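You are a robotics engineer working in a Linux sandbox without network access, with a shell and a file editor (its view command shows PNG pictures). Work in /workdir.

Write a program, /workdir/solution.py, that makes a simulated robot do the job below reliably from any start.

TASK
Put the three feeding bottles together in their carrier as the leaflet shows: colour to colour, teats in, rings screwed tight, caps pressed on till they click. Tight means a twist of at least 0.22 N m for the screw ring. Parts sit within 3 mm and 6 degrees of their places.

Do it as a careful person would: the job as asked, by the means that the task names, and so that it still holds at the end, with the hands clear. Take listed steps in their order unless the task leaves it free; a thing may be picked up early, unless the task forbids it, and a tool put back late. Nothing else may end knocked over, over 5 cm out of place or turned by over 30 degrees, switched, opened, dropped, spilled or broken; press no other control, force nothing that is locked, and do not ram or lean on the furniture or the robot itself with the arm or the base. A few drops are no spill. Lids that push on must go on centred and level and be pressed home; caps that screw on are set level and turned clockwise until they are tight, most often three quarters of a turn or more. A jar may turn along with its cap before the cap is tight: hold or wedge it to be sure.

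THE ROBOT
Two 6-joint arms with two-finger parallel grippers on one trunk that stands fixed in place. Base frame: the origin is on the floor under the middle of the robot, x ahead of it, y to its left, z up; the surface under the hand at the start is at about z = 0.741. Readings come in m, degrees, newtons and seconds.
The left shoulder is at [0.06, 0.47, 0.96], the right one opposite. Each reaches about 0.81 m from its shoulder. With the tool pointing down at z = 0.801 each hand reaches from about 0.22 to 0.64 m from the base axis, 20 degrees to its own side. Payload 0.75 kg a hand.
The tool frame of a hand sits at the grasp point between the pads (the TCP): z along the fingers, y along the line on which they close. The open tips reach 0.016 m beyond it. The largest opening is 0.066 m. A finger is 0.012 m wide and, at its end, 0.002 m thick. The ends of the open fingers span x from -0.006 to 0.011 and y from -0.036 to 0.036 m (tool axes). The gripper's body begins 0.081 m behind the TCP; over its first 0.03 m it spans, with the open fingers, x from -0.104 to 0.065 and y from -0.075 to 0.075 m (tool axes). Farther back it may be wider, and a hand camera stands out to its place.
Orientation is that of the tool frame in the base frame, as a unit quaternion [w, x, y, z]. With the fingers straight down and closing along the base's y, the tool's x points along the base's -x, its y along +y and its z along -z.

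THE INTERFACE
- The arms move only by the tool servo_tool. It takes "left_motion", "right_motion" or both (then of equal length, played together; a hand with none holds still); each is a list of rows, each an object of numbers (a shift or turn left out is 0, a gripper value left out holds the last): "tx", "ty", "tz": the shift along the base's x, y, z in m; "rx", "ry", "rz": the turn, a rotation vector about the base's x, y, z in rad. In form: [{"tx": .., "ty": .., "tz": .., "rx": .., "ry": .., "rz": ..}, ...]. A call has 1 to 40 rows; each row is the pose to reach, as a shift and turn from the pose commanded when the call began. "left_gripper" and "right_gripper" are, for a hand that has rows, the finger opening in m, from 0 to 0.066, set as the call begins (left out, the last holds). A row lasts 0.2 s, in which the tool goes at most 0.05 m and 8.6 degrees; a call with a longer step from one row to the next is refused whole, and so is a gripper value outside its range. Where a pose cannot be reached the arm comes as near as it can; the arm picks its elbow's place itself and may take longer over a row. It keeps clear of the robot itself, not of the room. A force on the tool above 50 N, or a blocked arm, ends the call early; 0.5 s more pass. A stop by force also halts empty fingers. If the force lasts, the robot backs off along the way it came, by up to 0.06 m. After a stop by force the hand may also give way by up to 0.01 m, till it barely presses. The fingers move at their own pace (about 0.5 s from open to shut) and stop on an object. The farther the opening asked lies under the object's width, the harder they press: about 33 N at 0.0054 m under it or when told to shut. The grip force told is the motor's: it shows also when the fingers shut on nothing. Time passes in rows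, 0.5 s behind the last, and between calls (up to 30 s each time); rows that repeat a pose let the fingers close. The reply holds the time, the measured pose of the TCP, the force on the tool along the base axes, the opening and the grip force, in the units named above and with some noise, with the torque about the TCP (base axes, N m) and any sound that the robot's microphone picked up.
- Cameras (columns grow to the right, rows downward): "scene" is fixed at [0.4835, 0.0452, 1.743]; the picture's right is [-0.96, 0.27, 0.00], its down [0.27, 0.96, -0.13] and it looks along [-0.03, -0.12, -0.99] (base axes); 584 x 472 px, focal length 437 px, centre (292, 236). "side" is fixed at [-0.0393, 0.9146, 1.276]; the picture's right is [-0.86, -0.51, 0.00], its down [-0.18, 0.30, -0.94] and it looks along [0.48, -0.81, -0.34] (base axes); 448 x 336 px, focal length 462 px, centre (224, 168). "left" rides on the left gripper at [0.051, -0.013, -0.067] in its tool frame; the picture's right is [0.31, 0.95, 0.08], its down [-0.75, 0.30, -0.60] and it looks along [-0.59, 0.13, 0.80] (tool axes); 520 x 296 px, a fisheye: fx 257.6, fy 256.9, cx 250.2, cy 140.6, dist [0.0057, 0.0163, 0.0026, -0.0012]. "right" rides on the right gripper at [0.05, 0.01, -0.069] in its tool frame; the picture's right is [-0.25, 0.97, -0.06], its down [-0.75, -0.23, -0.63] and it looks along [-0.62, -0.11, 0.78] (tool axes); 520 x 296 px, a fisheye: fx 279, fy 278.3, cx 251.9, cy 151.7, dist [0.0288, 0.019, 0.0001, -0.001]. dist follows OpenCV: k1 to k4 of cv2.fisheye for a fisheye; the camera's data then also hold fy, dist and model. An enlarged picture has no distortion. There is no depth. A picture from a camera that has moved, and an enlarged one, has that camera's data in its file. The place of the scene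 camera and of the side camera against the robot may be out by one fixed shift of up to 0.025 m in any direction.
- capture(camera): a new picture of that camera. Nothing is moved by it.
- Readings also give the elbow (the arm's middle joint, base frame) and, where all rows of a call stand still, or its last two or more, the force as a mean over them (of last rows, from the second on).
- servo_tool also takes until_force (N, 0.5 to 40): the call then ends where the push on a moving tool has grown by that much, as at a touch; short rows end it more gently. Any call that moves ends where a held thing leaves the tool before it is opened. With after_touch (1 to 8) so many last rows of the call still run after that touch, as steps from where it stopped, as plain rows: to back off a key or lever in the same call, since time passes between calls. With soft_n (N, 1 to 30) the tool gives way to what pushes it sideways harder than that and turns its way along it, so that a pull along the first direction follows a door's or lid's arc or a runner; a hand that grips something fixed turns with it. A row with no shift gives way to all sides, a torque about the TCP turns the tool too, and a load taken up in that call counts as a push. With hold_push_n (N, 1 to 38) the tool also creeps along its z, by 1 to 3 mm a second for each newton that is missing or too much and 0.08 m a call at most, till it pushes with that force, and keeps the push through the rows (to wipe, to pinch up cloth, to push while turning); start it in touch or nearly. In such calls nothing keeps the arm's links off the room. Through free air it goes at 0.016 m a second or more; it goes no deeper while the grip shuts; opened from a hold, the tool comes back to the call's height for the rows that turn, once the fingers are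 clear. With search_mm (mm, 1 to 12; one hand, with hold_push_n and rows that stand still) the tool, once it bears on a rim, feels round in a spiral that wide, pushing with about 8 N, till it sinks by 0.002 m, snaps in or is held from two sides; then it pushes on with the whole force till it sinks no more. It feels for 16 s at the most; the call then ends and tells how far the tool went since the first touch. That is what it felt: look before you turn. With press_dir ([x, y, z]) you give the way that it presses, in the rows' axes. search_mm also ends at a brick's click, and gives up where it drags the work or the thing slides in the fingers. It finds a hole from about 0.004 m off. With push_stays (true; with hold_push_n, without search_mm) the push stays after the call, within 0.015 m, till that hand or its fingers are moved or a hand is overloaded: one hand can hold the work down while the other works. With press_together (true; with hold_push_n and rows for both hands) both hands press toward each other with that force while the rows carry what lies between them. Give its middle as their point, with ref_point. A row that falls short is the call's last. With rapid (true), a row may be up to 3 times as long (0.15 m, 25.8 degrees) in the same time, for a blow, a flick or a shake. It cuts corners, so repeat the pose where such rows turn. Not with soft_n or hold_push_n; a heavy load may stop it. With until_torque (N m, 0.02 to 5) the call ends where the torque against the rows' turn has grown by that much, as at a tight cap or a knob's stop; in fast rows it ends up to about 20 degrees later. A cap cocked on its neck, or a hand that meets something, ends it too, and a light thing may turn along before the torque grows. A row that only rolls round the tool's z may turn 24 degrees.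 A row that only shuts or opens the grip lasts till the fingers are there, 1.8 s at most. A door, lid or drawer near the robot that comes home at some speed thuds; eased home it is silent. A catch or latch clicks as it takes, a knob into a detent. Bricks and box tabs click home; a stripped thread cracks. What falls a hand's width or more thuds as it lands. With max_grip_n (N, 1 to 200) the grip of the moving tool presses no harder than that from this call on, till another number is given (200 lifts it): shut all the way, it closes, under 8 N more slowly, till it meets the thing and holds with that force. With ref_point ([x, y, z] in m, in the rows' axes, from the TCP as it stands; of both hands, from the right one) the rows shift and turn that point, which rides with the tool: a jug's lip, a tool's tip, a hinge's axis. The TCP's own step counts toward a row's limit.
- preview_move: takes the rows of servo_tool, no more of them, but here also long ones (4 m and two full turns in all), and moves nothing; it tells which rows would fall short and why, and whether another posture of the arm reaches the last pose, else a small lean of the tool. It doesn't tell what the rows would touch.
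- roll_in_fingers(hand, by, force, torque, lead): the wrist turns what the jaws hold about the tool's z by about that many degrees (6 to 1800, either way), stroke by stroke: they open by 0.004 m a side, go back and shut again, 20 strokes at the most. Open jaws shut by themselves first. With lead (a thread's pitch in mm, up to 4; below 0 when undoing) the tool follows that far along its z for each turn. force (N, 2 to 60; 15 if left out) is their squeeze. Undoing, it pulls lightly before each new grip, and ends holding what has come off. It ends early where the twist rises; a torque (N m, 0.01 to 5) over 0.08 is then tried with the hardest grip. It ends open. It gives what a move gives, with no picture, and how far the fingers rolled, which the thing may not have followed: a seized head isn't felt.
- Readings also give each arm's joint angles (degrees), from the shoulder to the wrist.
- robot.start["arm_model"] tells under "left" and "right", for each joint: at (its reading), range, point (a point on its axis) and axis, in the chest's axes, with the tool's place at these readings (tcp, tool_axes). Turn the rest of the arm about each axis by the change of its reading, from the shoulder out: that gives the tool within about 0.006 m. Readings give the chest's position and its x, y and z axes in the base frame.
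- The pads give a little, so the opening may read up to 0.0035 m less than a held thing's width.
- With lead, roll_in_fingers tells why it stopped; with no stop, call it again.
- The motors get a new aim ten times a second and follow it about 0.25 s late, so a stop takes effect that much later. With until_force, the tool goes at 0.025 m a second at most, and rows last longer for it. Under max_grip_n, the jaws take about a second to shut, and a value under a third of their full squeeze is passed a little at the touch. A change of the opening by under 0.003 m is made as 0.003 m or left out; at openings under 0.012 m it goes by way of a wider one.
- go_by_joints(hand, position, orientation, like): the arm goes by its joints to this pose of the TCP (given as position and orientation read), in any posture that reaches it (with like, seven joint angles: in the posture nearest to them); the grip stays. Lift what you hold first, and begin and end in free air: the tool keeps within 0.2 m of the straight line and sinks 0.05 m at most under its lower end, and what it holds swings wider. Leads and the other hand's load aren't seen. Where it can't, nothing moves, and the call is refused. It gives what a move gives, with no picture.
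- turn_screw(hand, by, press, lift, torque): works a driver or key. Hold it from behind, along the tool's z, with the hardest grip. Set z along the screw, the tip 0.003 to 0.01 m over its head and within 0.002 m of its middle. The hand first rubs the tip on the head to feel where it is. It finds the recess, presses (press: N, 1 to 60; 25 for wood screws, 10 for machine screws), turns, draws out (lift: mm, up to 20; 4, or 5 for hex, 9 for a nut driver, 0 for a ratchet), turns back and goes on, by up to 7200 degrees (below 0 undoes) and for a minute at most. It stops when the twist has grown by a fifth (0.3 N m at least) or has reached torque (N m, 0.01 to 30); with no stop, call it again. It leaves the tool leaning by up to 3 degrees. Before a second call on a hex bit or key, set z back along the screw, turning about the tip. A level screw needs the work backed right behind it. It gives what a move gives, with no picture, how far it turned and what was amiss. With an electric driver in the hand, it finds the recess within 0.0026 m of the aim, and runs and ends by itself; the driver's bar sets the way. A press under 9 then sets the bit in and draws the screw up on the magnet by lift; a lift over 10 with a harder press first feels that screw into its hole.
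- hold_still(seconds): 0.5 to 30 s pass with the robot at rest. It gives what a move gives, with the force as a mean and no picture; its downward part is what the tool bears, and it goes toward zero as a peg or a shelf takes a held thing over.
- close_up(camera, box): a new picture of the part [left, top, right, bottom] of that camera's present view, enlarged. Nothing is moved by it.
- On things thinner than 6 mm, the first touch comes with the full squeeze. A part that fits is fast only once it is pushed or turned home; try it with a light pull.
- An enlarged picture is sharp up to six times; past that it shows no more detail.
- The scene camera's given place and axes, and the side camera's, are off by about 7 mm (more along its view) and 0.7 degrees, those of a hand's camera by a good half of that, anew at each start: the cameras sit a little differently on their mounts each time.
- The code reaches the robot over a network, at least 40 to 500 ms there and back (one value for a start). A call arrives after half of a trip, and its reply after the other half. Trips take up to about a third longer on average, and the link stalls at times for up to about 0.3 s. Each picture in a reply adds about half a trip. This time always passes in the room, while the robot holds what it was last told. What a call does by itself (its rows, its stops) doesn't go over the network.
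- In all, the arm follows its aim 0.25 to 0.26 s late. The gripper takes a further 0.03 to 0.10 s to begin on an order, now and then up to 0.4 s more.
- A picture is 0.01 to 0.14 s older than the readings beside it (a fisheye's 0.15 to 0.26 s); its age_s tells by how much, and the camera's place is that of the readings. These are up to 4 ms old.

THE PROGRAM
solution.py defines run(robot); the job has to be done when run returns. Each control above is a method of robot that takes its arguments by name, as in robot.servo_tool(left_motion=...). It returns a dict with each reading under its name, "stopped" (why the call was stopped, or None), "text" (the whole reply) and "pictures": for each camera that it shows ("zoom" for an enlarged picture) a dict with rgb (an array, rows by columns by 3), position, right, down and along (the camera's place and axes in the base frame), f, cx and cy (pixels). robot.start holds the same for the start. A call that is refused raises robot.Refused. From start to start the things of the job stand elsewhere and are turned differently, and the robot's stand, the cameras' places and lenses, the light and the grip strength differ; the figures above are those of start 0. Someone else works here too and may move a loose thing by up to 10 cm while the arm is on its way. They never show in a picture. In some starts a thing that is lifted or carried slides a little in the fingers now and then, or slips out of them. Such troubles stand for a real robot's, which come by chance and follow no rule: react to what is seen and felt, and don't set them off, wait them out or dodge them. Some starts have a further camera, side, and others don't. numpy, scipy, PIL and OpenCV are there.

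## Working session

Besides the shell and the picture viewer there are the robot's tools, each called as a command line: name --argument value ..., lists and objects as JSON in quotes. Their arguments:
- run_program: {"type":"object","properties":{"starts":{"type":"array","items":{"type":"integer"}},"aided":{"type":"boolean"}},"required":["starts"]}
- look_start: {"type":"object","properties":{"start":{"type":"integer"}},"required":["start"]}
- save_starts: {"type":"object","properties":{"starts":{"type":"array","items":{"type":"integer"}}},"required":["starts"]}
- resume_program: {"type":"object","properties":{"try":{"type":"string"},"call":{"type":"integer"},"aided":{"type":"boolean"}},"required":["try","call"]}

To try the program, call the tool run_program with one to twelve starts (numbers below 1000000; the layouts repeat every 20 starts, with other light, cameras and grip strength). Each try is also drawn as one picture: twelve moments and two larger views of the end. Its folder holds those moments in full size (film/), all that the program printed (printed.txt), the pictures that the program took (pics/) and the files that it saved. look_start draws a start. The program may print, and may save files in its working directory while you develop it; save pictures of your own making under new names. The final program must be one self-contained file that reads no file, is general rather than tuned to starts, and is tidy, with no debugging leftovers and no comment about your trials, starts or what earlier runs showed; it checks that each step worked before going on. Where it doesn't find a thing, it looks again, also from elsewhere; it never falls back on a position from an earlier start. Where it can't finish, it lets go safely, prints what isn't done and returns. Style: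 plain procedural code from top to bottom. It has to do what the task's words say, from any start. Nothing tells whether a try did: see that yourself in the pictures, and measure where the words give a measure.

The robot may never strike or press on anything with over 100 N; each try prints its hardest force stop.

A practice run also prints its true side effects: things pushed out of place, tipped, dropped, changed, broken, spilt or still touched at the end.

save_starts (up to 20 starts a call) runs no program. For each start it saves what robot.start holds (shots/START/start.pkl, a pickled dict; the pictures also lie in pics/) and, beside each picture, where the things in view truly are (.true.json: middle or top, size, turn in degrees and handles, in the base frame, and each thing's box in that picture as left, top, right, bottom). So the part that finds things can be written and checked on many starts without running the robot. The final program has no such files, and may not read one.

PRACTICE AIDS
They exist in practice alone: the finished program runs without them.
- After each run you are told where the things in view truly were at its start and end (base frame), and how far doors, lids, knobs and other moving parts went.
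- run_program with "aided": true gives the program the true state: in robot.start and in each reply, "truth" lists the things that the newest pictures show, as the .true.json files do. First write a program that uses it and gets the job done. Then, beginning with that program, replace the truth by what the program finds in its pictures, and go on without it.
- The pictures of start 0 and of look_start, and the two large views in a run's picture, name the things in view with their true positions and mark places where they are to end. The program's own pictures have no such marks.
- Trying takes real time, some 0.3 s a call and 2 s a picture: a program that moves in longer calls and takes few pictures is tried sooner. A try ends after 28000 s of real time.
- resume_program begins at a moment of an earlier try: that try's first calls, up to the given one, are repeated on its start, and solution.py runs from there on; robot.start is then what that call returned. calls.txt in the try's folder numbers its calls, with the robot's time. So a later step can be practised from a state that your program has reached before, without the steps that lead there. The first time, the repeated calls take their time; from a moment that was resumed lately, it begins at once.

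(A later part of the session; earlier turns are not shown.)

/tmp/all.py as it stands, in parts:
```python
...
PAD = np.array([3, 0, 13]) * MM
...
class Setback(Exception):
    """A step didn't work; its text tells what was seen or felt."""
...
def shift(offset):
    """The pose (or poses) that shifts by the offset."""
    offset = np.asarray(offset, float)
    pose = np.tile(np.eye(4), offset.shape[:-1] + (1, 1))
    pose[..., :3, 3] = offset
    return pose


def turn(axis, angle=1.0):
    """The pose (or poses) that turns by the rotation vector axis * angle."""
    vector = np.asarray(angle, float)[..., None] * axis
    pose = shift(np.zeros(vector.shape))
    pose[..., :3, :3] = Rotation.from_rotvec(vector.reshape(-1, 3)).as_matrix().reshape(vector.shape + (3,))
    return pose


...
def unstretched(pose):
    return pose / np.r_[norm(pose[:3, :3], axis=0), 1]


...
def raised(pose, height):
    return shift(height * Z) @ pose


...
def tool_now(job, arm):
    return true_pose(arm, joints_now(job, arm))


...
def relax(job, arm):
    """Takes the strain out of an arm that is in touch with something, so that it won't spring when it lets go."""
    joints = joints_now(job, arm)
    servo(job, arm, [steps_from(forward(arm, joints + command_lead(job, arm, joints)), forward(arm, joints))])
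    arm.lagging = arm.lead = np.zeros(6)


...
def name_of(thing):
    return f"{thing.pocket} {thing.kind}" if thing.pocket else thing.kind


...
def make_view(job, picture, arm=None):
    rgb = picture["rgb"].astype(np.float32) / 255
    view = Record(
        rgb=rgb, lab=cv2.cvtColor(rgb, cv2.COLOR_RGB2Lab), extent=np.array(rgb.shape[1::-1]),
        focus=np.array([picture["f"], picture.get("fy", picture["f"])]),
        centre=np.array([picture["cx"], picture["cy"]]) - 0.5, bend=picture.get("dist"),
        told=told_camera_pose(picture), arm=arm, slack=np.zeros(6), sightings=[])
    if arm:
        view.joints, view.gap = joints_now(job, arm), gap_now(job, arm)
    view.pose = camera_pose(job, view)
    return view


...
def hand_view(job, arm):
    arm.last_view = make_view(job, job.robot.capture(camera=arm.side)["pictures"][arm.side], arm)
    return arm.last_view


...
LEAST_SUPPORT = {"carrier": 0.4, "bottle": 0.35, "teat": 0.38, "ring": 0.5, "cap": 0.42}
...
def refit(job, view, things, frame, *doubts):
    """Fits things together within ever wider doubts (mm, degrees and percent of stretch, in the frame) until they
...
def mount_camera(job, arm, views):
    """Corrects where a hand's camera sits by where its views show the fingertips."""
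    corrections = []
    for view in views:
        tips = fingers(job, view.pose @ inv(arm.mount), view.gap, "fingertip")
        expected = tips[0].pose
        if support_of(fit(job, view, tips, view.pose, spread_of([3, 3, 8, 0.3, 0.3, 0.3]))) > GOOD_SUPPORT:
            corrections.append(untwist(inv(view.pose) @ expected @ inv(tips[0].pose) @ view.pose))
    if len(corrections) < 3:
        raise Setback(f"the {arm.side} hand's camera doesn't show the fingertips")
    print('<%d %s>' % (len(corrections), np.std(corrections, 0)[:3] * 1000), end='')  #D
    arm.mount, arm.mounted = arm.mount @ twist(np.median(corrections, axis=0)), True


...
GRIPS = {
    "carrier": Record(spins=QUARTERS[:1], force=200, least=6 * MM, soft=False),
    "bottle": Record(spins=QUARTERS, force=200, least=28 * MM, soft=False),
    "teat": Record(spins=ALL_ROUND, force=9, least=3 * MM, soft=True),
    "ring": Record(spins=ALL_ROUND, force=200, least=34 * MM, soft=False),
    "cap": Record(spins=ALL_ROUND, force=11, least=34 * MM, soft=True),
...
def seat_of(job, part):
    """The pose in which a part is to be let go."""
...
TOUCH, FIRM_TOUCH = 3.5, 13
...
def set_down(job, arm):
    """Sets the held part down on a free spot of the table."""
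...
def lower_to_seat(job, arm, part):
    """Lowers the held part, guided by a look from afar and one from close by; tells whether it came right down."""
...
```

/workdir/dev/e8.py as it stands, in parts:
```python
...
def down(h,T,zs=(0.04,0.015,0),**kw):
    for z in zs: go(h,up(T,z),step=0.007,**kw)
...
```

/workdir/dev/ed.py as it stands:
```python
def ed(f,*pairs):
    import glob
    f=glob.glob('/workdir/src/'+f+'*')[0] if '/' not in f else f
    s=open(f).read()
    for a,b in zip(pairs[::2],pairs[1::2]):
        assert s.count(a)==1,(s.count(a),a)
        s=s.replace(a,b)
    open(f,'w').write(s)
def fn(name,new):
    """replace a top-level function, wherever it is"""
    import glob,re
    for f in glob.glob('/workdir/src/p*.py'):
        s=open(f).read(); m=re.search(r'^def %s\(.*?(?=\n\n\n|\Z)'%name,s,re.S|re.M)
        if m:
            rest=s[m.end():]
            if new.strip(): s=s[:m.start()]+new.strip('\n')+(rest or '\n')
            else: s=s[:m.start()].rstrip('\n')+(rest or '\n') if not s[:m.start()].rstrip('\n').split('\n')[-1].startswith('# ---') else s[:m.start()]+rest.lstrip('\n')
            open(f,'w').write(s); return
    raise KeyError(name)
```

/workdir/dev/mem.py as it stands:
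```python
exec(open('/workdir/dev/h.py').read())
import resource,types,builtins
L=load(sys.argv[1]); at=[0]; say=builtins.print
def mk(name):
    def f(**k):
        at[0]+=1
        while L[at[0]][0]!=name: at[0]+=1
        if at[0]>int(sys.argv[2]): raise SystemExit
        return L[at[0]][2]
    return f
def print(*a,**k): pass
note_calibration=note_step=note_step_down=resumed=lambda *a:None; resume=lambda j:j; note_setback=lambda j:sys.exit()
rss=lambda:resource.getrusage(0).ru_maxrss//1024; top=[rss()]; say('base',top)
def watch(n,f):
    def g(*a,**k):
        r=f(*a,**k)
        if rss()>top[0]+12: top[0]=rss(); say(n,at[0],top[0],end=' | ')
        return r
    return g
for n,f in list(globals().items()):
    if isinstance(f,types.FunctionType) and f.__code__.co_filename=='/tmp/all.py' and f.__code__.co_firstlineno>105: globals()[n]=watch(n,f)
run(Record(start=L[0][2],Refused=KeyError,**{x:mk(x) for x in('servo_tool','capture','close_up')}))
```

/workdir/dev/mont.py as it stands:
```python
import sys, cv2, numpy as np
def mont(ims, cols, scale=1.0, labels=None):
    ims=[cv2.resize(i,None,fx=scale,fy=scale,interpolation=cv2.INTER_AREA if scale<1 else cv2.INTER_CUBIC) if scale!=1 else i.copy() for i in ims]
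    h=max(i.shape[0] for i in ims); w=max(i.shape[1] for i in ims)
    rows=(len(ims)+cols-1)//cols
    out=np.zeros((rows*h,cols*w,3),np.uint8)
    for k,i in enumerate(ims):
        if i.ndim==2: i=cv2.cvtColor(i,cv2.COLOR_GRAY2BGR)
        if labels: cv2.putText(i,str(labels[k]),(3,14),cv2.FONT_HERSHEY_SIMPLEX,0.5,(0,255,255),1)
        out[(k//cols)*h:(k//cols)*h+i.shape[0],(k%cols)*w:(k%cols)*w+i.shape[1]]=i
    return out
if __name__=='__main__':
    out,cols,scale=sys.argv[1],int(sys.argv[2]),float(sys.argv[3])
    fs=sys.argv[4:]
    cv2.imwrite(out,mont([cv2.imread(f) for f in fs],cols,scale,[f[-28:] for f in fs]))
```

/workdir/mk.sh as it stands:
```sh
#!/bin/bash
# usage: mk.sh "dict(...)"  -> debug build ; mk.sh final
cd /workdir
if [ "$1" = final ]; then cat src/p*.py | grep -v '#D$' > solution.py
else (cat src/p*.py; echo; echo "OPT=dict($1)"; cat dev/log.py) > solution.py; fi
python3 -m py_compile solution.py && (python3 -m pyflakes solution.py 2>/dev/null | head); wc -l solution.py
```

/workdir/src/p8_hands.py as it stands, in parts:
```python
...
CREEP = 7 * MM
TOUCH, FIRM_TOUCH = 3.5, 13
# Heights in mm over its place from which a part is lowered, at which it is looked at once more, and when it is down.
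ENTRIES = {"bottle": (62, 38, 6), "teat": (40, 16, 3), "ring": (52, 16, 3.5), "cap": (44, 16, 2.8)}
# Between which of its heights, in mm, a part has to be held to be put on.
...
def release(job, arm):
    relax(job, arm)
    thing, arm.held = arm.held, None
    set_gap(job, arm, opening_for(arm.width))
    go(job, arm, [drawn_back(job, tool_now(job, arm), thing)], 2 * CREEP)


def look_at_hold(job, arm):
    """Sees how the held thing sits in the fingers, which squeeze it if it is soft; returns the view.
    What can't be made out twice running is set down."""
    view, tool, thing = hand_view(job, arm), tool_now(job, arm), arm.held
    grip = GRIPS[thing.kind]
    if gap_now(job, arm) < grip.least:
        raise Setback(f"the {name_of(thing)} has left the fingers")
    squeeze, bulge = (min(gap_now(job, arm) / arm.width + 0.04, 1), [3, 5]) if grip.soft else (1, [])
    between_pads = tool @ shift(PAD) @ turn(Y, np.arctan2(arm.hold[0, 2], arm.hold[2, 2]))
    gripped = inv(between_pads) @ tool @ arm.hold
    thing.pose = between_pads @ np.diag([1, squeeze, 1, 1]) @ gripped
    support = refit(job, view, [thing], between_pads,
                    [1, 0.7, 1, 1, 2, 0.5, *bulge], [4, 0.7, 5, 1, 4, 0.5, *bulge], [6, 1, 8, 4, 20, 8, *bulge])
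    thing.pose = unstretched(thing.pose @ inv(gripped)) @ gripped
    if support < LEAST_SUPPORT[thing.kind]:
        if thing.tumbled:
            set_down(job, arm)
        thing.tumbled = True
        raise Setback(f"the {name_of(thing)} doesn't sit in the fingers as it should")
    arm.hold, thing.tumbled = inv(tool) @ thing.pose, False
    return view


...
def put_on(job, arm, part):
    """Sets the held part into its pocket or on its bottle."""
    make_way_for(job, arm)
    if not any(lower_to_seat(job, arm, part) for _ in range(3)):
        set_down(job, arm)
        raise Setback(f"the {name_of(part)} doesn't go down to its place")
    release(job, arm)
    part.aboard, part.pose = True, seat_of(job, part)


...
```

View /workdir/v/a.png

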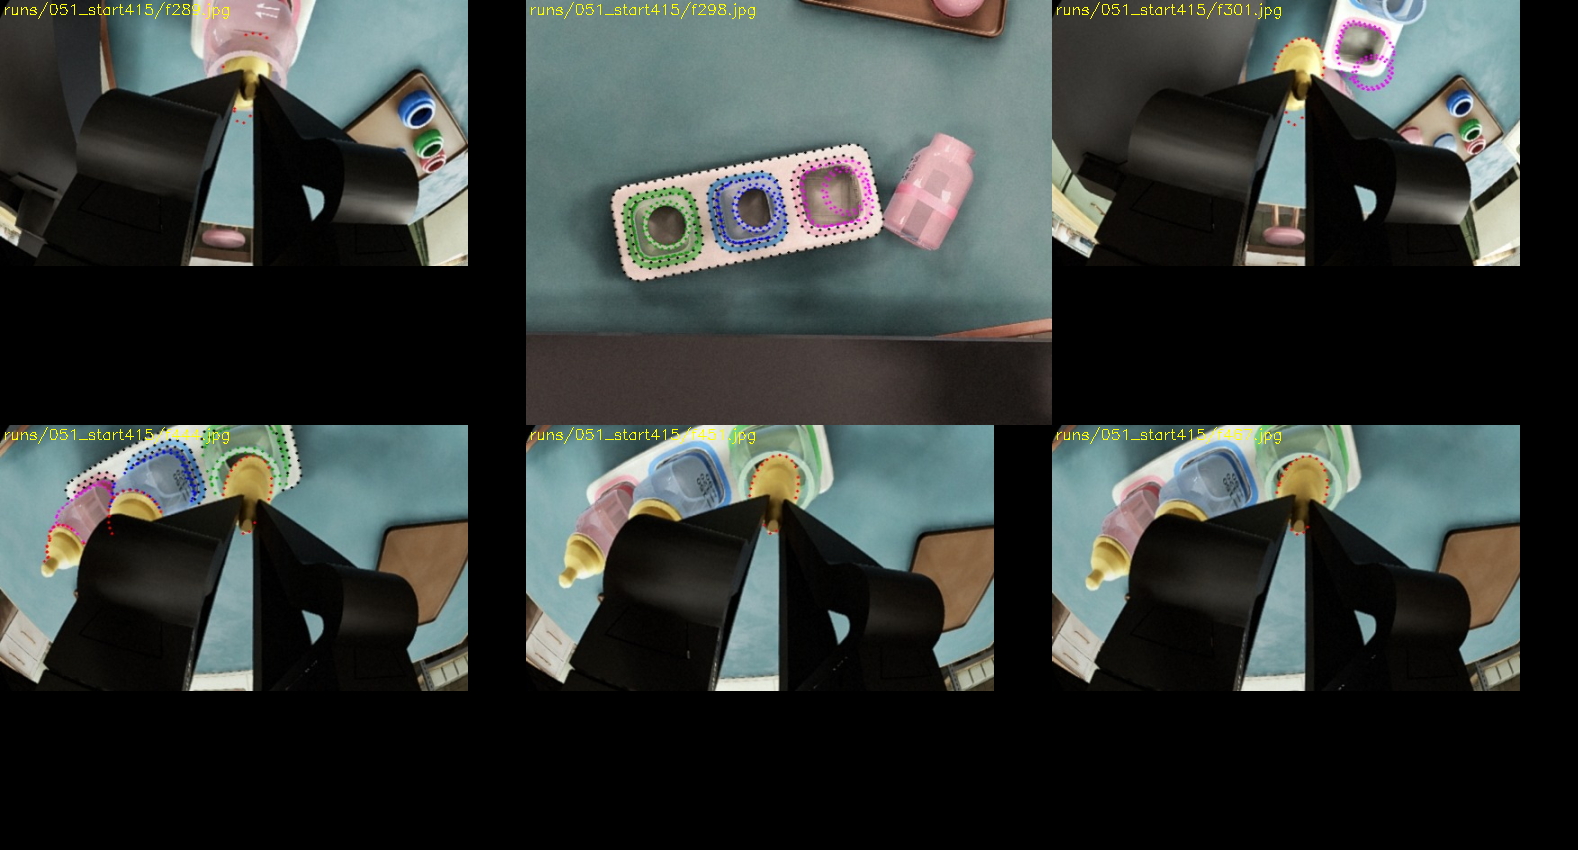

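```bash
cd /workdir; cat > dev/dn.py <<'E'
import re,glob,collections,sys,numpy as np
S=collections.defaultdict(list);W=collections.Counter()
for f in sorted(sum((glob.glob('/workdir/runs/%s*/out.txt'%p) for p in sys.argv[1:]),[])):
    for l in open(f):
        m=re.match(r'==== (\w+ )?(\w+) call',l)
        if m: kind=m[2]
        if l.startswith(' ('): last=re.findall(r'(\S+)\|(\S+)\)',l)[-1]
        if 'wriggled' in l: W[kind]+=1
        m=re.match(r'\s+down \[(.*)\] lean (\S+)',l)
        if m: S[kind].append([float(m[1].split()[2]),float(m[2]),float(last[0])-1,float(last[1])])
for k,A in S.items(): A=np.array(A); print(k,len(A),'wriggles',W[k],*[(n,np.percentile(A[:,i],[0,50,90,97,100]).round(1).tolist()) for i,n in enumerate(('z','lean','zsink','F'))])
E
python3 dev/dn.py 050 051_start40; python3 - <<'E'
import sys; sys.path.insert(0,'dev')
from ed import *
fn('look_at_hold','''
def fit_hold(job, view):
    """Fits how the held thing sits in the fingers, which squeeze it if it is soft; tells whether the view shows it."""
    arm = view.arm
    tool, thing = tool_now(job, arm), arm.held
    squeeze, bulge = (min(view.gap / arm.width + 0.04, 1), [3, 5]) if GRIPS[thing.kind].soft else (1, [])
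    between_pads = tool @ shift(PAD) @ turn(Y, np.arctan2(arm.hold[0, 2], arm.hold[2, 2]))
    gripped = inv(between_pads) @ tool @ arm.hold
    thing.pose = between_pads @ np.diag([1, squeeze, 1, 1]) @ gripped
    doubts = [1, 0.7, 1, 1, 2, 0.5, *bulge], [4, 0.7, 5, 1, 4, 0.5, *bulge], [6, 1, 8, 4, 20, 8, *bulge]
    seen = refit(job, view, [thing], between_pads, *doubts) > LEAST_SUPPORT[thing.kind]
    if seen:
        arm.hold = inv(tool) @ unstretched(thing.pose @ inv(gripped)) @ gripped
    thing.pose = tool @ arm.hold
    return seen


def look_at_hold(job, arm):
    """Checks how the held thing sits, and returns the view. What can't be made out twice running is set down."""
    view, thing = hand_view(job, arm), arm.held
    if view.gap < GRIPS[thing.kind].least:
        raise Setback(f"the {name_of(thing)} has left the fingers")
    if not fit_hold(job, view):
        if thing.tumbled:
            set_down(job, arm)
        thing.tumbled = True
        raise Setback(f"the {name_of(thing)} doesn't sit in the fingers as it should")
    thing.tumbled = False
    return view
''')
ed('p8',"""    relax(job, arm)
    look_at_hold(job, arm)
    miss = inv(seat_of(job, part)) @ part.pose
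""","""    lowest = tool_now(job, arm)[2, 3]
    relax(job, arm)
    fit_hold(job, hand_view(job, arm))
    miss = inv(seat_of(job, part)) @ raised(part.pose, min(lowest - tool_now(job, arm)[2, 3], 0))
""","    if not any(lower_to_seat(job, arm, part) for _ in range(3)):\n","    if not lower_to_seat(job, arm, part):\n",
'"teat": (40, 16, 3)','"teat": (40, 16, 4)',"TOUCH, FIRM_TOUCH = 3.5, 13","TOUCH, FIRM_TOUCH = 3.5, 10")
E
./mk.sh "setbacks=10"
```

```text
bottle 39 wriggles 0 ('z', [-1.4, 0.3, 1.3, 2.7, 3.2]) ('lean', [0.0, 0.3, 0.6, 1.3, 1.6]) ('zsink', [-1.4, 0.1, 1.1, 1.1, 4.3]) ('F', [2.0, 6.0, 13.0, 14.0, 15.0])
teat 39 wriggles 3 ('z', [-2.1, 0.7, 2.0, 2.4, 2.5]) ('lean', [0.0, 0.8, 1.5, 1.6, 2.0]) ('zsink', [-1.6, 0.2, 1.8, 2.2, 2.3]) ('F', [2.0, 8.0, 12.2, 13.9, 14.0])
ring 37 wriggles 4 ('z', [-1.2, 0.6, 1.3, 1.8, 2.2]) ('lean', [0.2, 0.9, 1.2, 1.8, 4.0]) ('zsink', [-1.4, 0.5, 1.7, 4.7, 4.8]) ('F', [1.0, 8.0, 12.4, 13.0, 14.0])
cap 33 wriggles 1 ('z', [-0.8, -0.1, 1.1, 1.2, 1.4]) ('lean', [0.1, 0.7, 1.4, 1.8, 1.8]) ('zsink', [-1.4, -0.2, 0.5, 1.1, 2.3]) ('F', [1.0, 5.0, 7.8, 10.1, 12.0])
2055 solution.py
```

run_program --starts '[415]' --aided true

```text
start 415: the program ran to its end; ended at 1317 s after 784 calls; force stops 0; side effects: none; picture: runs/052_start415/film.png
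truly, at the start (base frame, m): bottle carrier middle [0.501, 0.082, 0.763], turned 80.0 degrees; feeding bottle middle [0.502, 0.387, 0.797], turned 164.0 degrees; bottle teat middle [0.412, 0.309, 0.77], turned -128.0 degrees; feeding bottle middle [0.404, 0.411, 0.797], turned -112.0 degrees; bottle teat middle [0.503, 0.284, 0.77], turned -97.0 degrees; feeding bottle middle [0.576, 0.387, 0.797], turned -121.0 degrees; bottle teat middle [0.559, 0.312, 0.77], turned 136.0 degrees; screw ring middle [0.672, -0.159, 0.76], turned 8.0 degrees; teat cap middle [0.495, -0.208, 0.768], turned -37.0 degrees; screw ring middle [0.529, -0.096, 0.76], turned 79.0 degrees; teat cap middle [0.587, -0.19, 0.768], turned 78.0 degrees; screw ring middle [0.616, -0.133, 0.76], turned -65.0 degrees; teat cap middle [0.671, -0.244, 0.768], turned -50.0 degrees; bottle drying tray middle [0.492, 0.349, 0.751], turned -86.0 degrees
truly, at the end (base frame, m): bottle carrier middle [0.281, -0.003, 0.763], turned 93.0 degrees; feeding bottle middle [0.286, -0.08, 0.801], turned 92.0 degrees; bottle teat middle [0.276, 0.075, 0.864], turned -170.0 degrees; feeding bottle middle [0.281, -0.003, 0.801], turned -177.0 degrees; bottle teat middle [0.282, -0.002, 0.864], turned -136.0 degrees; feeding bottle middle [0.277, 0.075, 0.801], turned -175.0 degrees; bottle teat middle [0.286, -0.079, 0.864], turned 92.0 degrees; screw ring middle [0.286, -0.08, 0.851], turned -80.0 degrees; teat cap middle [0.286, -0.08, 0.874], turned -3.0 degrees; screw ring middle [0.281, -0.003, 0.851], turned -27.0 degrees; teat cap middle [0.281, -0.003, 0.874], turned 142.0 degrees; screw ring middle [0.277, 0.075, 0.851], turned -169.0 degrees; teat cap middle [0.277, 0.075, 0.874], turned -1.0 degrees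; bottle drying tray middle [0.492, 0.349, 0.751], turned -86.0 degrees
All three bottles are put together.
cpu 50 s, 335 MB
```

```bash
cd /workdir; grep -n "\.rgb" src/*.py dev/log.py dev/h.py | cut -c1-170
```

```text
src/p4_survey.py:51:    rgb = sample(cv2.GaussianBlur(view.rgb, (0, 0), 1), spots) * seen[..., None] + 0.02
dev/log.py:31:        D.view=view; D.n=len(D.LOG)-1+D.base; D.im=np.ascontiguousarray((view.rgb[...,::-1]*255).astype(np.uint8)); D.lines={}
dev/h.py:22:    if im is None: im=cv2.resize((view.rgb[...,::-1]*255).astype(np.uint8),None,fx=k,fy=k,interpolation=cv2.INTER_CUBIC)
```

```bash
cd /workdir; python3 - <<'E'
import sys; sys.path.insert(0,'dev')
from ed import *
ed('p2','''    rgb = picture["rgb"].astype(np.float32) / 255
    view = Record(
        rgb=rgb, lab=cv2.cvtColor(rgb, cv2.COLOR_RGB2Lab),''','''    rgb = picture["rgb"]
    view = Record(
        rgb=rgb, lab=cv2.cvtColor(np.float32(rgb) / 255, cv2.COLOR_RGB2Lab),''')
ed('p4',"cv2.GaussianBlur(view.rgb,","cv2.GaussianBlur(np.float32(view.rgb) / 255,")
ed('p7',"""    for view in views:
        for line in view.sightings:
""","""    for view in views:
        view.rgb = view.lab = None
        for line in view.sightings:
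""")
ed('/workdir/dev/log.py',"(view.rgb[...,::-1]*255)","(view.rgb[...,::-1])")
ed('/workdir/dev/h.py',"(view.rgb[...,::-1]*255)","(view.rgb[...,::-1])")
E
grep -n "job.views" src/*.py | cut -c1-140; python3 dev/mem.py 052_start415 200; ./mk.sh "setbacks=10"; rm -rf runs/0[0-3]*/pics runs/04[0-8]*/pics
```

```text
src/p7_find.py:123:    adjust(job, job.views + views)
src/p7_find.py:132:                adjust(job, job.views + views)
src/p7_find.py:138:        adjust(job, job.views + views)
src/p7_find.py:144:    job.views += views
base [180]
told_camera_pose 3 194 | slopes_of 3 208 | slopes_of 3 226 | resting 6 243 | resting 6 256 | resting 6 274 | backward 44 293 | 2056 solution.py
```

run_program --starts '[421,422,429,430,431,432,433,434,435,436,437,438]' --aided true

```text
start 421: the program ran to its end; ended at 1395 s after 812 calls; force stops 0; side effects: none; picture: runs/053_start421/film.png
truly, at the start (base frame, m): bottle carrier middle [0.569, -0.157, 0.766], turned -97.0 degrees; feeding bottle middle [0.625, 0.15, 0.8], turned 70.0 degrees; bottle teat middle [0.478, 0.07, 0.773], turned 131.0 degrees; feeding bottle middle [0.551, 0.192, 0.8], turned -163.0 degrees; bottle teat middle [0.529, 0.069, 0.773], turned 18.0 degrees; feeding bottle middle [0.463, 0.193, 0.8], turned -171.0 degrees; bottle teat middle [0.608, 0.068, 0.773], turned -70.0 degrees; screw ring middle [0.474, -0.374, 0.762], turned -138.0 degrees; teat cap middle [0.429, -0.445, 0.771], turned -156.0 degrees; screw ring middle [0.404, -0.344, 0.762], turned 164.0 degrees; teat cap middle [0.5, -0.492, 0.771], turned -81.0 degrees; screw ring middle [0.538, -0.403, 0.762], turned 31.0 degrees; teat cap middle [0.377, -0.413, 0.771], turned 74.0 degrees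; ring drying tray middle [0.464, -0.423, 0.754], turned -115.0 degrees; bottle drying tray middle [0.547, 0.121, 0.754], turned -95.0 degrees
truly, at the end (base frame, m): bottle carrier middle [0.28, -0.007, 0.766], turned -96.0 degrees; feeding bottle middle [0.287, 0.07, 0.804], turned 81.0 degrees; bottle teat middle [0.272, -0.084, 0.867], turned 117.0 degrees; feeding bottle middle [0.28, -0.007, 0.804], turned 84.0 degrees; bottle teat middle [0.287, 0.071, 0.867], turned -6.0 degrees; feeding bottle middle [0.271, -0.084, 0.804], turned 172.0 degrees; bottle teat middle [0.28, -0.008, 0.867], turned -107.0 degrees; screw ring middle [0.287, 0.07, 0.854], turned -8.0 degrees; teat cap middle [0.287, 0.07, 0.877], turned 93.0 degrees; screw ring middle [0.28, -0.007, 0.854], turned 54.0 degrees; teat cap middle [0.28, -0.007, 0.877], turned -12.0 degrees; screw ring middle [0.271, -0.084, 0.854], turned -65.0 degrees; teat cap middle [0.271, -0.084, 0.877], turned 143.0 degrees; ring drying tray middle [0.464, -0.422, 0.754], turned -115.0 degrees
Setback: the carrier isn't where it was
All three bottles are put together.
cpu 61 s, 208 MB

start 422: the program ran to its end; ended at 1381 s after 812 calls; force stops 0; side effects: none; picture: runs/053_start422/film.png
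truly, at the start (base frame, m): bottle carrier middle [0.548, 0.106, 0.763], turned 143.0 degrees; feeding bottle middle [0.469, 0.41, 0.799], turned 146.0 degrees; bottle teat middle [0.439, 0.276, 0.77], turned 119.0 degrees; feeding bottle middle [0.398, 0.352, 0.799], turned -26.0 degrees; bottle teat middle [0.486, 0.312, 0.77], turned -145.0 degrees; feeding bottle middle [0.558, 0.399, 0.799], turned -131.0 degrees; bottle teat middle [0.585, 0.315, 0.77], turned 44.0 degrees; screw ring middle [0.548, -0.138, 0.759], turned 27.0 degrees; teat cap middle [0.645, -0.172, 0.768], turned -104.0 degrees; screw ring middle [0.462, -0.146, 0.759], turned -104.0 degrees; teat cap middle [0.564, -0.23, 0.768], turned -147.0 degrees; screw ring middle [0.62, -0.075, 0.759], turned 2.0 degrees; teat cap middle [0.499, -0.212, 0.768], turned -175.0 degrees; bottle drying tray middle [0.487, 0.349, 0.75], turned -75.0 degrees; ring drying tray middle [0.559, -0.164, 0.75], turned -76.0 degrees
truly, at the end (base frame, m): bottle carrier middle [0.308, 0.005, 0.763], turned 113.0 degrees; feeding bottle middle [0.339, -0.069, 0.803], turned 22.0 degrees; bottle teat middle [0.276, 0.08, 0.869], turned 83.0 degrees; feeding bottle middle [0.308, 0.006, 0.803], turned -70.0 degrees; bottle teat middle [0.34, -0.069, 0.869], turned 173.0 degrees; feeding bottle middle [0.276, 0.081, 0.803], turned -158.0 degrees; bottle teat middle [0.308, 0.005, 0.869], turned -10.0 degrees; screw ring middle [0.339, -0.069, 0.855], turned -46.0 degrees; teat cap middle [0.339, -0.069, 0.879], turned -60.0 degrees; screw ring middle [0.308, 0.006, 0.855], turned 70.0 degrees; teat cap middle [0.308, 0.006, 0.879], turned -72.0 degrees; screw ring middle [0.276, 0.081, 0.855], turned -94.0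 degrees; teat cap middle [0.276, 0.081, 0.879], turned -102.0 degrees; bottle drying tray middle [0.487, 0.348, 0.75], turned -75.0 degrees
All three bottles are put together.
cpu 51 s, 219 MB

start 429: the program ran to its end; ended at 1317 s after 795 calls; force stops 0; side effects: none; picture: runs/053_start429/film.png
truly, at the start (base frame, m): bottle carrier middle [0.561, 0.066, 0.761], turned -122.0 degrees; feeding bottle middle [0.522, 0.383, 0.795], turned 50.0 degrees; bottle teat middle [0.441, 0.291, 0.768], turned 110.0 degrees; feeding bottle middle [0.458, 0.351, 0.795], turned -151.0 degrees; bottle teat middle [0.533, 0.285, 0.768], turned -176.0 degrees; feeding bottle middle [0.604, 0.355, 0.795], turned -69.0 degrees; bottle teat middle [0.622, 0.281, 0.768], turned 147.0 degrees; screw ring middle [0.637, -0.083, 0.758], turned 5.0 degrees; teat cap middle [0.491, -0.263, 0.766], turned 98.0 degrees; screw ring middle [0.54, -0.143, 0.758], turned 124.0 degrees; teat cap middle [0.557, -0.22, 0.766], turned -86.0 degrees; screw ring middle [0.464, -0.168, 0.758], turned 75.0 degrees; teat cap middle [0.66, -0.182, 0.766], turned 163.0 degrees; ring drying tray middle [0.558, -0.172, 0.75], turned -76.0 degrees; bottle drying tray middle [0.53, 0.324, 0.75], turned -87.0 degrees
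truly, at the end (base frame, m): bottle carrier middle [0.267, -0.027, 0.761], turned -96.0 degrees; feeding bottle middle [0.275, 0.048, 0.798], turned -7.0 degrees; bottle teat middle [0.26, -0.101, 0.86], turned 75.0 degrees; feeding bottle middle [0.268, -0.027, 0.798], turned 84.0 degrees; bottle teat middle [0.267, -0.026, 0.86], turned 143.0 degrees; feeding bottle middle [0.26, -0.101, 0.798], turned 174.0 degrees; screw ring middle [0.275, 0.048, 0.846], turned -68.0 degrees; teat cap middle [0.275, 0.048, 0.869], turned 60.0 degrees; screw ring middle [0.268, -0.027, 0.846], turned 86.0 degrees; teat cap middle [0.268, -0.027, 0.869], turned -49.0 degrees; screw ring middle [0.26, -0.101, 0.846], turned 37.0 degrees; teat cap middle [0.26, -0.101, 0.869], turned -172.0 degrees
All three bottles are put together.
cpu 59 s, 210 MB

start 430: the program ran to its end; ended at 1295 s after 743 calls; force stops 0; side effects: none; picture: runs/053_start430/film.png
truly, at the start (base frame, m): bottle carrier middle [0.575, 0.055, 0.75], turned -114.0 degrees; feeding bottle middle [0.479, 0.374, 0.784], turned -44.0 degrees; bottle teat middle [0.465, 0.258, 0.757], turned -127.0 degrees; feeding bottle middle [0.63, 0.354, 0.784], turned 92.0 degrees; bottle teat middle [0.531, 0.276, 0.757], turned -15.0 degrees; feeding bottle middle [0.56, 0.371, 0.784], turned -136.0 degrees; bottle teat middle [0.617, 0.281, 0.757], turned 52.0 degrees; screw ring middle [0.634, -0.166, 0.747], turned 8.0 degrees; teat cap middle [0.543, -0.22, 0.755], turned 98.0 degrees; screw ring middle [0.531, -0.143, 0.747], turned 152.0 degrees; teat cap middle [0.468, -0.224, 0.755], turned -41.0 degrees; screw ring middle [0.463, -0.154, 0.747], turned -170.0 degrees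; teat cap middle [0.634, -0.242, 0.755], turned 46.0 degrees; bottle drying tray middle [0.547, 0.324, 0.738], turned -91.0 degrees
truly, at the end (base frame, m): bottle carrier middle [0.315, -0.012, 0.75], turned -115.0 degrees; feeding bottle middle [0.348, 0.058, 0.788], turned -116.0 degrees; bottle teat middle [0.349, 0.059, 0.851], turned -148.0 degrees; feeding bottle middle [0.315, -0.011, 0.788], turned -26.0 degrees; bottle teat middle [0.315, -0.011, 0.851], turned -98.0 degrees; feeding bottle middle [0.282, -0.081, 0.788], turned -118.0 degrees; bottle teat middle [0.282, -0.082, 0.851], turned -7.0 degrees; screw ring middle [0.348, 0.058, 0.837], turned -178.0 degrees; teat cap middle [0.348, 0.058, 0.86], turned 130.0 degrees; screw ring middle [0.315, -0.011, 0.837], turned -49.0 degrees; teat cap middle [0.315, -0.011, 0.86], turned -10.0 degrees; screw ring middle [0.282, -0.081, 0.837], turned -41.0 degrees; teat cap middle [0.282, -0.081, 0.86], turned 101.0 degrees
Setback: the green ring isn't where it was
Setback: the blue cap doesn't go down to its place
All three bottles are put together.
cpu 58 s, 203 MB

start 431: the program ran to its end; ended at 1445 s after 815 calls; force stops 1, the hardest at 50 N; side effects: none; picture: runs/053_start431/film.png
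truly, at the start (base frame, m): bottle carrier middle [0.517, 0.031, 0.75], turned 100.0 degrees; feeding bottle middle [0.56, 0.354, 0.783], turned 167.0 degrees; bottle teat middle [0.459, 0.222, 0.756], turned -171.0 degrees; feeding bottle middle [0.419, 0.334, 0.783], turned 83.0 degrees; bottle teat middle [0.511, 0.271, 0.756], turned -32.0 degrees; feeding bottle middle [0.486, 0.338, 0.783], turned -16.0 degrees; bottle teat middle [0.609, 0.271, 0.756], turned 22.0 degrees; screw ring middle [0.504, -0.214, 0.746], turned 59.0 degrees; teat cap middle [0.656, -0.299, 0.754], turned 18.0 degrees; screw ring middle [0.653, -0.19, 0.746], turned -179.0 degrees; teat cap middle [0.499, -0.296, 0.754], turned 1.0 degrees; screw ring middle [0.564, -0.186, 0.746], turned -56.0 degrees; teat cap middle [0.568, -0.282, 0.754], turned -161.0 degrees; bottle drying tray middle [0.508, 0.303, 0.738], turned -73.0 degrees; ring drying tray middle [0.589, -0.238, 0.738], turned -89.0 degrees
truly, at the end (base frame, m): bottle carrier middle [0.307, 0.002, 0.75], turned 103.0 degrees; feeding bottle middle [0.323, -0.071, 0.787], turned 101.0 degrees; bottle teat middle [0.323, -0.071, 0.849], turned 171.0 degrees; feeding bottle middle [0.307, 0.003, 0.787], turned 100.0 degrees; bottle teat middle [0.307, 0.003, 0.849], turned -66.0 degrees; feeding bottle middle [0.291, 0.077, 0.787], turned -78.0 degrees; bottle teat middle [0.291, 0.078, 0.849], turned -17.0 degrees; screw ring middle [0.323, -0.071, 0.835], turned -38.0 degrees; teat cap middle [0.323, -0.071, 0.858], turned 50.0 degrees; screw ring middle [0.307, 0.003, 0.835], turned 118.0 degrees; teat cap middle [0.307, 0.003, 0.858], turned 74.0 degrees; screw ring middle [0.291, 0.077, 0.835], turned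 172.0 degrees; teat cap middle [0.291, 0.077, 0.858], turned -138.0 degrees; bottle drying tray middle [0.508, 0.303, 0.738], turned -73.0 degrees
Setback: the left hand stopped short of the blue bottle
All three bottles are put together.
cpu 59 s, 217 MB

start 432: the program ran to its end; ended at 1355 s after 800 calls; force stops 0; side effects: none; picture: runs/053_start432/film.png
truly, at the start (base frame, m): bottle carrier middle [0.508, 0.025, 0.752], turned 175.0 degrees; feeding bottle middle [0.573, 0.355, 0.784], turned 158.0 degrees; bottle teat middle [0.422, 0.221, 0.759], turned -142.0 degrees; feeding bottle middle [0.411, 0.335, 0.784], turned -49.0 degrees; bottle teat middle [0.488, 0.22, 0.759], turned 114.0 degrees; feeding bottle middle [0.502, 0.335, 0.784], turned 144.0 degrees; bottle teat middle [0.585, 0.261, 0.759], turned -87.0 degrees; screw ring middle [0.464, -0.169, 0.749], turned 174.0 degrees; teat cap middle [0.538, -0.275, 0.757], turned -84.0 degrees; screw ring middle [0.547, -0.186, 0.749], turned -14.0 degrees; teat cap middle [0.642, -0.293, 0.757], turned -174.0 degrees; screw ring middle [0.639, -0.166, 0.749], turned -158.0 degrees; teat cap middle [0.482, -0.257, 0.757], turned -82.0 degrees; bottle drying tray middle [0.505, 0.281, 0.741], turned -85.0 degrees; ring drying tray middle [0.557, -0.23, 0.741], turned -88.0 degrees
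truly, at the end (base frame, m): bottle carrier middle [0.323, 0.017, 0.752], turned 126.0 degrees; feeding bottle middle [0.367, -0.041, 0.788], turned -145.0 degrees; bottle teat middle [0.324, 0.017, 0.848], turned -155.0 degrees; feeding bottle middle [0.323, 0.017, 0.788], turned -145.0 degrees; bottle teat middle [0.368, -0.041, 0.848], turned 61.0 degrees; feeding bottle middle [0.28, 0.076, 0.788], turned 124.0 degrees; bottle teat middle [0.28, 0.076, 0.848], turned -132.0 degrees; screw ring middle [0.367, -0.041, 0.835], turned 80.0 degrees; teat cap middle [0.367, -0.041, 0.857], turned -29.0 degrees; screw ring middle [0.323, 0.017, 0.835], turned -72.0 degrees; teat cap middle [0.323, 0.017, 0.857], turned -124.0 degrees; screw ring middle [0.28, 0.076, 0.835], turned -169.0 degrees; teat cap middle [0.28, 0.076, 0.857], turned 1.0 degrees; bottle drying tray middle [0.505, 0.281, 0.741], turned -85.0 degrees
All three bottles are put together.
cpu 51 s, 213 MB

start 433: the program ran to its end; ended at 1420 s after 805 calls; force stops 0; side effects: none; picture: runs/053_start433/film.png
truly, at the start (base frame, m): bottle carrier middle [0.529, 0.072, 0.769], turned 107.0 degrees; feeding bottle middle [0.439, 0.385, 0.805], turned 134.0 degrees; bottle teat middle [0.363, 0.254, 0.776], turned 144.0 degrees; feeding bottle middle [0.521, 0.399, 0.805], turned 154.0 degrees; bottle teat middle [0.445, 0.294, 0.776], turned -73.0 degrees; feeding bottle middle [0.364, 0.361, 0.805], turned -102.0 degrees; bottle teat middle [0.52, 0.286, 0.776], turned 1.0 degrees; screw ring middle [0.485, -0.186, 0.765], turned 178.0 degrees; teat cap middle [0.678, -0.232, 0.774], turned 177.0 degrees; screw ring middle [0.665, -0.162, 0.765], turned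 78.0 degrees; teat cap middle [0.498, -0.275, 0.774], turned -95.0 degrees; screw ring middle [0.576, -0.166, 0.765], turned -16.0 degrees; teat cap middle [0.599, -0.236, 0.774], turned 40.0 degrees; ring drying tray middle [0.583, -0.204, 0.756], turned -81.0 degrees; bottle drying tray middle [0.449, 0.324, 0.756], turned -79.0 degrees
truly, at the end (base frame, m): bottle carrier middle [0.285, -0.001, 0.769], turned 92.0 degrees; feeding bottle middle [0.289, -0.083, 0.81], turned 0.0 degrees; bottle teat middle [0.282, 0.082, 0.877], turned 111.0 degrees; feeding bottle middle [0.285, -0.001, 0.81], turned 91.0 degrees; bottle teat middle [0.285, -0.002, 0.877], turned -117.0 degrees; feeding bottle middle [0.282, 0.082, 0.81], turned 180.0 degrees; screw ring middle [0.289, -0.083, 0.862], turned 87.0 degrees; teat cap middle [0.289, -0.083, 0.887], turned -134.0 degrees; screw ring middle [0.285, -0.001, 0.862], turned -42.0 degrees; teat cap middle [0.285, -0.001, 0.887], turned -59.0 degrees; screw ring middle [0.282, 0.082, 0.862], turned -58.0 degrees; teat cap middle [0.282, 0.082, 0.887], turned 123.0 degrees; bottle drying tray middle [0.449, 0.324, 0.756], turned -79.0 degrees
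All three bottles are put together.
cpu 52 s, 195 MB

start 434: the program ran to its end; ended at 1445 s after 725 calls; force stops 0; side effects: none; picture: runs/053_start434/film.png
truly, at the start (base frame, m): bottle carrier middle [0.517, -0.069, 0.765], turned 153.0 degrees; feeding bottle middle [0.562, 0.187, 0.798], turned -118.0 degrees; bottle teat middle [0.452, 0.136, 0.772], turned 121.0 degrees; feeding bottle middle [0.474, 0.205, 0.798], turned 42.0 degrees; bottle teat middle [0.519, 0.1, 0.772], turned -20.0 degrees; feeding bottle middle [0.647, 0.157, 0.798], turned 146.0 degrees; bottle teat middle [0.615, 0.098, 0.772], turned 129.0 degrees; screw ring middle [0.443, -0.305, 0.762], turned -111.0 degrees; teat cap middle [0.439, -0.378, 0.77], turned -164.0 degrees; screw ring middle [0.522, -0.29, 0.762], turned -51.0 degrees; teat cap middle [0.535, -0.391, 0.77], turned -161.0 degrees; screw ring middle [0.593, -0.31, 0.762], turned 49.0 degrees; teat cap middle [0.598, -0.399, 0.77], turned -159.0 degrees; ring drying tray middle [0.521, -0.339, 0.754], turned -91.0 degrees; bottle drying tray middle [0.552, 0.149, 0.754], turned -103.0 degrees
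truly, at the end (base frame, m): bottle carrier middle [0.336, 0.02, 0.765], turned 113.0 degrees; feeding bottle middle [0.365, -0.048, 0.802], turned -159.0 degrees; bottle teat middle [0.307, 0.09, 0.863], turned 100.0 degrees; feeding bottle middle [0.336, 0.02, 0.802], turned 21.0 degrees; bottle teat middle [0.366, -0.048, 0.863], turned -29.0 degrees; feeding bottle middle [0.307, 0.09, 0.802], turned 21.0 degrees; bottle teat middle [0.336, 0.02, 0.863], turned 92.0 degrees; screw ring middle [0.365, -0.048, 0.85], turned 43.0 degrees; teat cap middle [0.365, -0.048, 0.873], turned -136.0 degrees; screw ring middle [0.336, 0.02, 0.85], turned -166.0 degrees; teat cap middle [0.336, 0.02, 0.873], turned -51.0 degrees; screw ring middle [0.307, 0.09, 0.85], turned -131.0 degrees; teat cap middle [0.307, 0.09, 0.873], turned -116.0 degrees; ring drying tray middle [0.521, -0.339, 0.754], turned -91.0 degrees
Setback: the green ring sits askew
All three bottles are put together.
cpu 52 s, 217 MB

start 435: the program ran to its end; ended at 1587 s after 834 calls; force stops 0; side effects: none; picture: runs/053_start435/film.png
truly, at the start (base frame, m): bottle carrier middle [0.501, 0.082, 0.763], turned 80.0 degrees; feeding bottle middle [0.502, 0.387, 0.797], turned 164.0 degrees; bottle teat middle [0.412, 0.309, 0.77], turned -128.0 degrees; feeding bottle middle [0.404, 0.411, 0.797], turned -112.0 degrees; bottle teat middle [0.503, 0.284, 0.77], turned -97.0 degrees; feeding bottle middle [0.576, 0.387, 0.797], turned -121.0 degrees; bottle teat middle [0.559, 0.312, 0.77], turned 136.0 degrees; screw ring middle [0.672, -0.159, 0.76], turned 8.0 degrees; teat cap middle [0.495, -0.208, 0.768], turned -37.0 degrees; screw ring middle [0.529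, -0.096, 0.76], turned 79.0 degrees; teat cap middle [0.587, -0.19, 0.768], turned 78.0 degrees; screw ring middle [0.616, -0.133, 0.76], turned -65.0 degrees; teat cap middle [0.671, -0.244, 0.768], turned -50.0 degrees; bottle drying tray middle [0.492, 0.349, 0.751], turned -86.0 degrees
truly, at the end (base frame, m): bottle carrier middle [0.333, -0.031, 0.763], turned 48.0 degrees; feeding bottle middle [0.281, -0.089, 0.801], turned 137.0 degrees; bottle teat middle [0.333, -0.031, 0.864], turned -5.0 degrees; feeding bottle middle [0.333, -0.03, 0.801], turned -42.0 degrees; bottle teat middle [0.386, 0.025, 0.864], turned 85.0 degrees; feeding bottle middle [0.386, 0.026, 0.801], turned 48.0 degrees; screw ring middle [0.281, -0.089, 0.851], turned -89.0 degrees; teat cap middle [0.281, -0.089, 0.874], turned -13.0 degrees; screw ring middle [0.333, -0.03, 0.851], turned -45.0 degrees; teat cap middle [0.333, -0.03, 0.874], turned 104.0 degrees; screw ring middle [0.386, 0.026, 0.851], turned -156.0 degrees; teat cap middle [0.386, 0.026, 0.874], turned -46.0 degrees; bottle drying tray middle [0.492, 0.35, 0.751], turned -86.0 degrees
Setback: the carrier isn't where it was
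All three bottles are put together.
cpu 58 s, 217 MB

start 436: the program ran to its end; ended at 2689 s after 1092 calls; force stops 0; side effects: none; picture: runs/053_start436/film.png
truly, at the start (base frame, m): bottle carrier middle [0.415, -0.419, 0.757], turned 130.0 degrees; feeding bottle middle [0.528, -0.135, 0.792], turned 86.0 degrees; bottle teat middle [0.461, -0.243, 0.764], turned 116.0 degrees; feeding bottle middle [0.573, -0.207, 0.792], turned -61.0 degrees; bottle teat middle [0.526, -0.287, 0.764], turned -35.0 degrees; feeding bottle middle [0.663, -0.257, 0.792], turned -16.0 degrees; bottle teat middle [0.586, -0.314, 0.764], turned -81.0 degrees; screw ring middle [0.285, -0.58, 0.753], turned -119.0 degrees; screw ring middle [0.226, -0.555, 0.753], turned 153.0 degrees; teat cap middle [0.218, -0.682, 0.762], turned -75.0 degrees; screw ring middle [0.315, -0.658, 0.753], turned -168.0 degrees; teat cap middle [0.29, -0.719, 0.762], turned 105.0 degrees; ring drying tray middle [0.253, -0.631, 0.744], turned -135.0 degrees; leaflet middle [0.605, -0.608, 0.871], turned -131.0 degrees
truly, at the end (base frame, m): bottle carrier middle [0.415, -0.419, 0.757], turned 130.0 degrees; feeding bottle middle [0.467, -0.481, 0.797], turned 36.0 degrees; bottle teat middle [0.467, -0.482, 0.863], turned 75.0 degrees; feeding bottle middle [0.415, -0.419, 0.797], turned -144.0 degrees; bottle teat middle [0.415, -0.42, 0.863], turned -57.0 degrees; feeding bottle middle [0.364, -0.356, 0.797], turned -54.0 degrees; bottle teat middle [0.364, -0.357, 0.863], turned -92.0 degrees; screw ring middle [0.467, -0.481, 0.848], turned -60.0 degrees; screw ring middle [0.415, -0.419, 0.848], turned -168.0 degrees; teat cap middle [0.218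, -0.684, 0.762], turned -75.0 degrees; screw ring middle [0.364, -0.356, 0.848], turned -90.0 degrees; teat cap middle [0.29, -0.721, 0.762], turned 105.0 degrees; ring drying tray middle [0.253, -0.632, 0.744], turned -136.0 degrees
Setback: the pink cap isn't where it was
Setback: the fingers shut to 0 mm at the pink cap
Setback: the pink cap isn't where it was
Setback: the pink cap isn't where it was
Setback: the pink cap isn't where it was
Setback: the pink cap isn't where it was
Setback: the pink cap isn't where it was
Setback: the pink cap isn't where it was
Setback: the pink cap isn't where it was
Setback: the pink cap isn't where it was
Not done: pink cap, blue cap, green cap
cpu 579 s, 263 MB

start 437: the program ran to its end; ended at 1292 s after 813 calls; force stops 0; side effects: none; picture: runs/053_start437/film.png
truly, at the start (base frame, m): bottle carrier middle [0.562, -0.027, 0.767], turned 152.0 degrees; feeding bottle middle [0.615, 0.257, 0.801], turned 83.0 degrees; bottle teat middle [0.52, 0.192, 0.774], turned -128.0 degrees; feeding bottle middle [0.54, 0.261, 0.801], turned 24.0 degrees; bottle teat middle [0.585, 0.157, 0.774], turned 96.0 degrees; feeding bottle middle [0.706, 0.192, 0.801], turned -147.0 degrees; bottle teat middle [0.644, 0.122, 0.774], turned -67.0 degrees; screw ring middle [0.451, -0.268, 0.763], turned -154.0 degrees; teat cap middle [0.521, -0.347, 0.772], turned 157.0 degrees; screw ring middle [0.582, -0.258, 0.763], turned -36.0 degrees; teat cap middle [0.44, -0.381, 0.772], turned 71.0 degrees; screw ring middle [0.519, -0.261, 0.763], turned -44.0 degrees; teat cap middle [0.589, -0.359, 0.772], turned 160.0 degrees; ring drying tray middle [0.521, -0.308, 0.755], turned -87.0 degrees; hand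 towel middle [0.726, 0.807, 1.158], its own corners [[0.698, 0.642, 1.015], [0.766, 0.961, 1.015], [0.751, 0.973, 1.017], [0.691, 0.657, 1.017]], 9% lying open
truly, at the end (base frame, m): bottle carrier middle [0.327, 0.019, 0.767], turned 125.0 degrees; feeding bottle middle [0.372, -0.045, 0.806], turned 33.0 degrees; bottle teat middle [0.372, -0.045, 0.869], turned -160.0 degrees; feeding bottle middle [0.327, 0.019, 0.806], turned -57.0 degrees; bottle teat middle [0.327, 0.02, 0.869], turned 70.0 degrees; feeding bottle middle [0.282, 0.083, 0.806], turned 124.0 degrees; bottle teat middle [0.282, 0.084, 0.869], turned -93.0 degrees; screw ring middle [0.372, -0.045, 0.855], turned -91.0 degrees; teat cap middle [0.372, -0.045, 0.879], turned -151.0 degrees; screw ring middle [0.327, 0.019, 0.855], turned 29.0 degrees; teat cap middle [0.327, 0.019, 0.879], turned 53.0 degrees; screw ring middle [0.282, 0.083, 0.855], turned -54.0 degrees; teat cap middle [0.282, 0.083, 0.879], turned 170.0 degrees; ring drying tray middle [0.521, -0.308, 0.755], turned -87.0 degrees
Setback: the green ring doesn't go down to its place
All three bottles are put together.
cpu 57 s, 216 MB

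start 438: the program ran to its end; ended at 1510 s after 913 calls; force stops 0; side effects: none; picture: runs/053_start438/film.png
truly, at the start (base frame, m): bottle carrier middle [0.544, 0.118, 0.764], turned -15.0 degrees; feeding bottle middle [0.513, 0.361, 0.799], turned 5.0 degrees; bottle teat middle [0.439, 0.272, 0.77], turned -173.0 degrees; feeding bottle middle [0.582, 0.388, 0.799], turned -94.0 degrees; bottle teat middle [0.524, 0.26, 0.77], turned -8.0 degrees; feeding bottle middle [0.427, 0.359, 0.799], turned 14.0 degrees; bottle teat middle [0.603, 0.318, 0.77], turned 11.0 degrees; screw ring middle [0.462, -0.148, 0.76], turned 174.0 degrees; teat cap middle [0.641, -0.205, 0.768], turned 75.0 degrees; screw ring middle [0.614, -0.109, 0.76], turned -37.0 degrees; teat cap middle [0.491, -0.254, 0.768], turned -156.0 degrees; screw ring middle [0.558, -0.14, 0.76], turned -102.0 degrees; teat cap middle [0.578, -0.234, 0.768], turned 45.0 degrees; ring drying tray middle [0.561, -0.169, 0.751], turned -77.0 degrees; bottle drying tray middle [0.528, 0.328, 0.751], turned -81.0 degrees
truly, at the end (base frame, m): bottle carrier middle [0.314, 0.017, 0.764], turned -62.0 degrees; feeding bottle middle [0.276, 0.088, 0.803], turned -64.0 degrees; bottle teat middle [0.352, -0.053, 0.868], turned -56.0 degrees; feeding bottle middle [0.314, 0.017, 0.803], turned -155.0 degrees; bottle teat middle [0.314, 0.017, 0.868], turned -61.0 degrees; feeding bottle middle [0.352, -0.053, 0.803], turned -154.0 degrees; bottle teat middle [0.277, 0.088, 0.868], turned -37.0 degrees; screw ring middle [0.277, 0.088, 0.854], turned 111.0 degrees; teat cap middle [0.277, 0.088, 0.878], turned 112.0 degrees; screw ring middle [0.314, 0.017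, 0.854], turned -134.0 degrees; teat cap middle [0.314, 0.017, 0.878], turned 117.0 degrees; screw ring middle [0.352, -0.053, 0.854], turned 163.0 degrees; teat cap middle [0.352, -0.053, 0.878], turned 64.0 degrees; bottle drying tray middle [0.528, 0.328, 0.751], turned -81.0 degrees
Setback: the green bottle can't be gripped the right way
All three bottles are put together.
cpu 51 s, 201 MB
```

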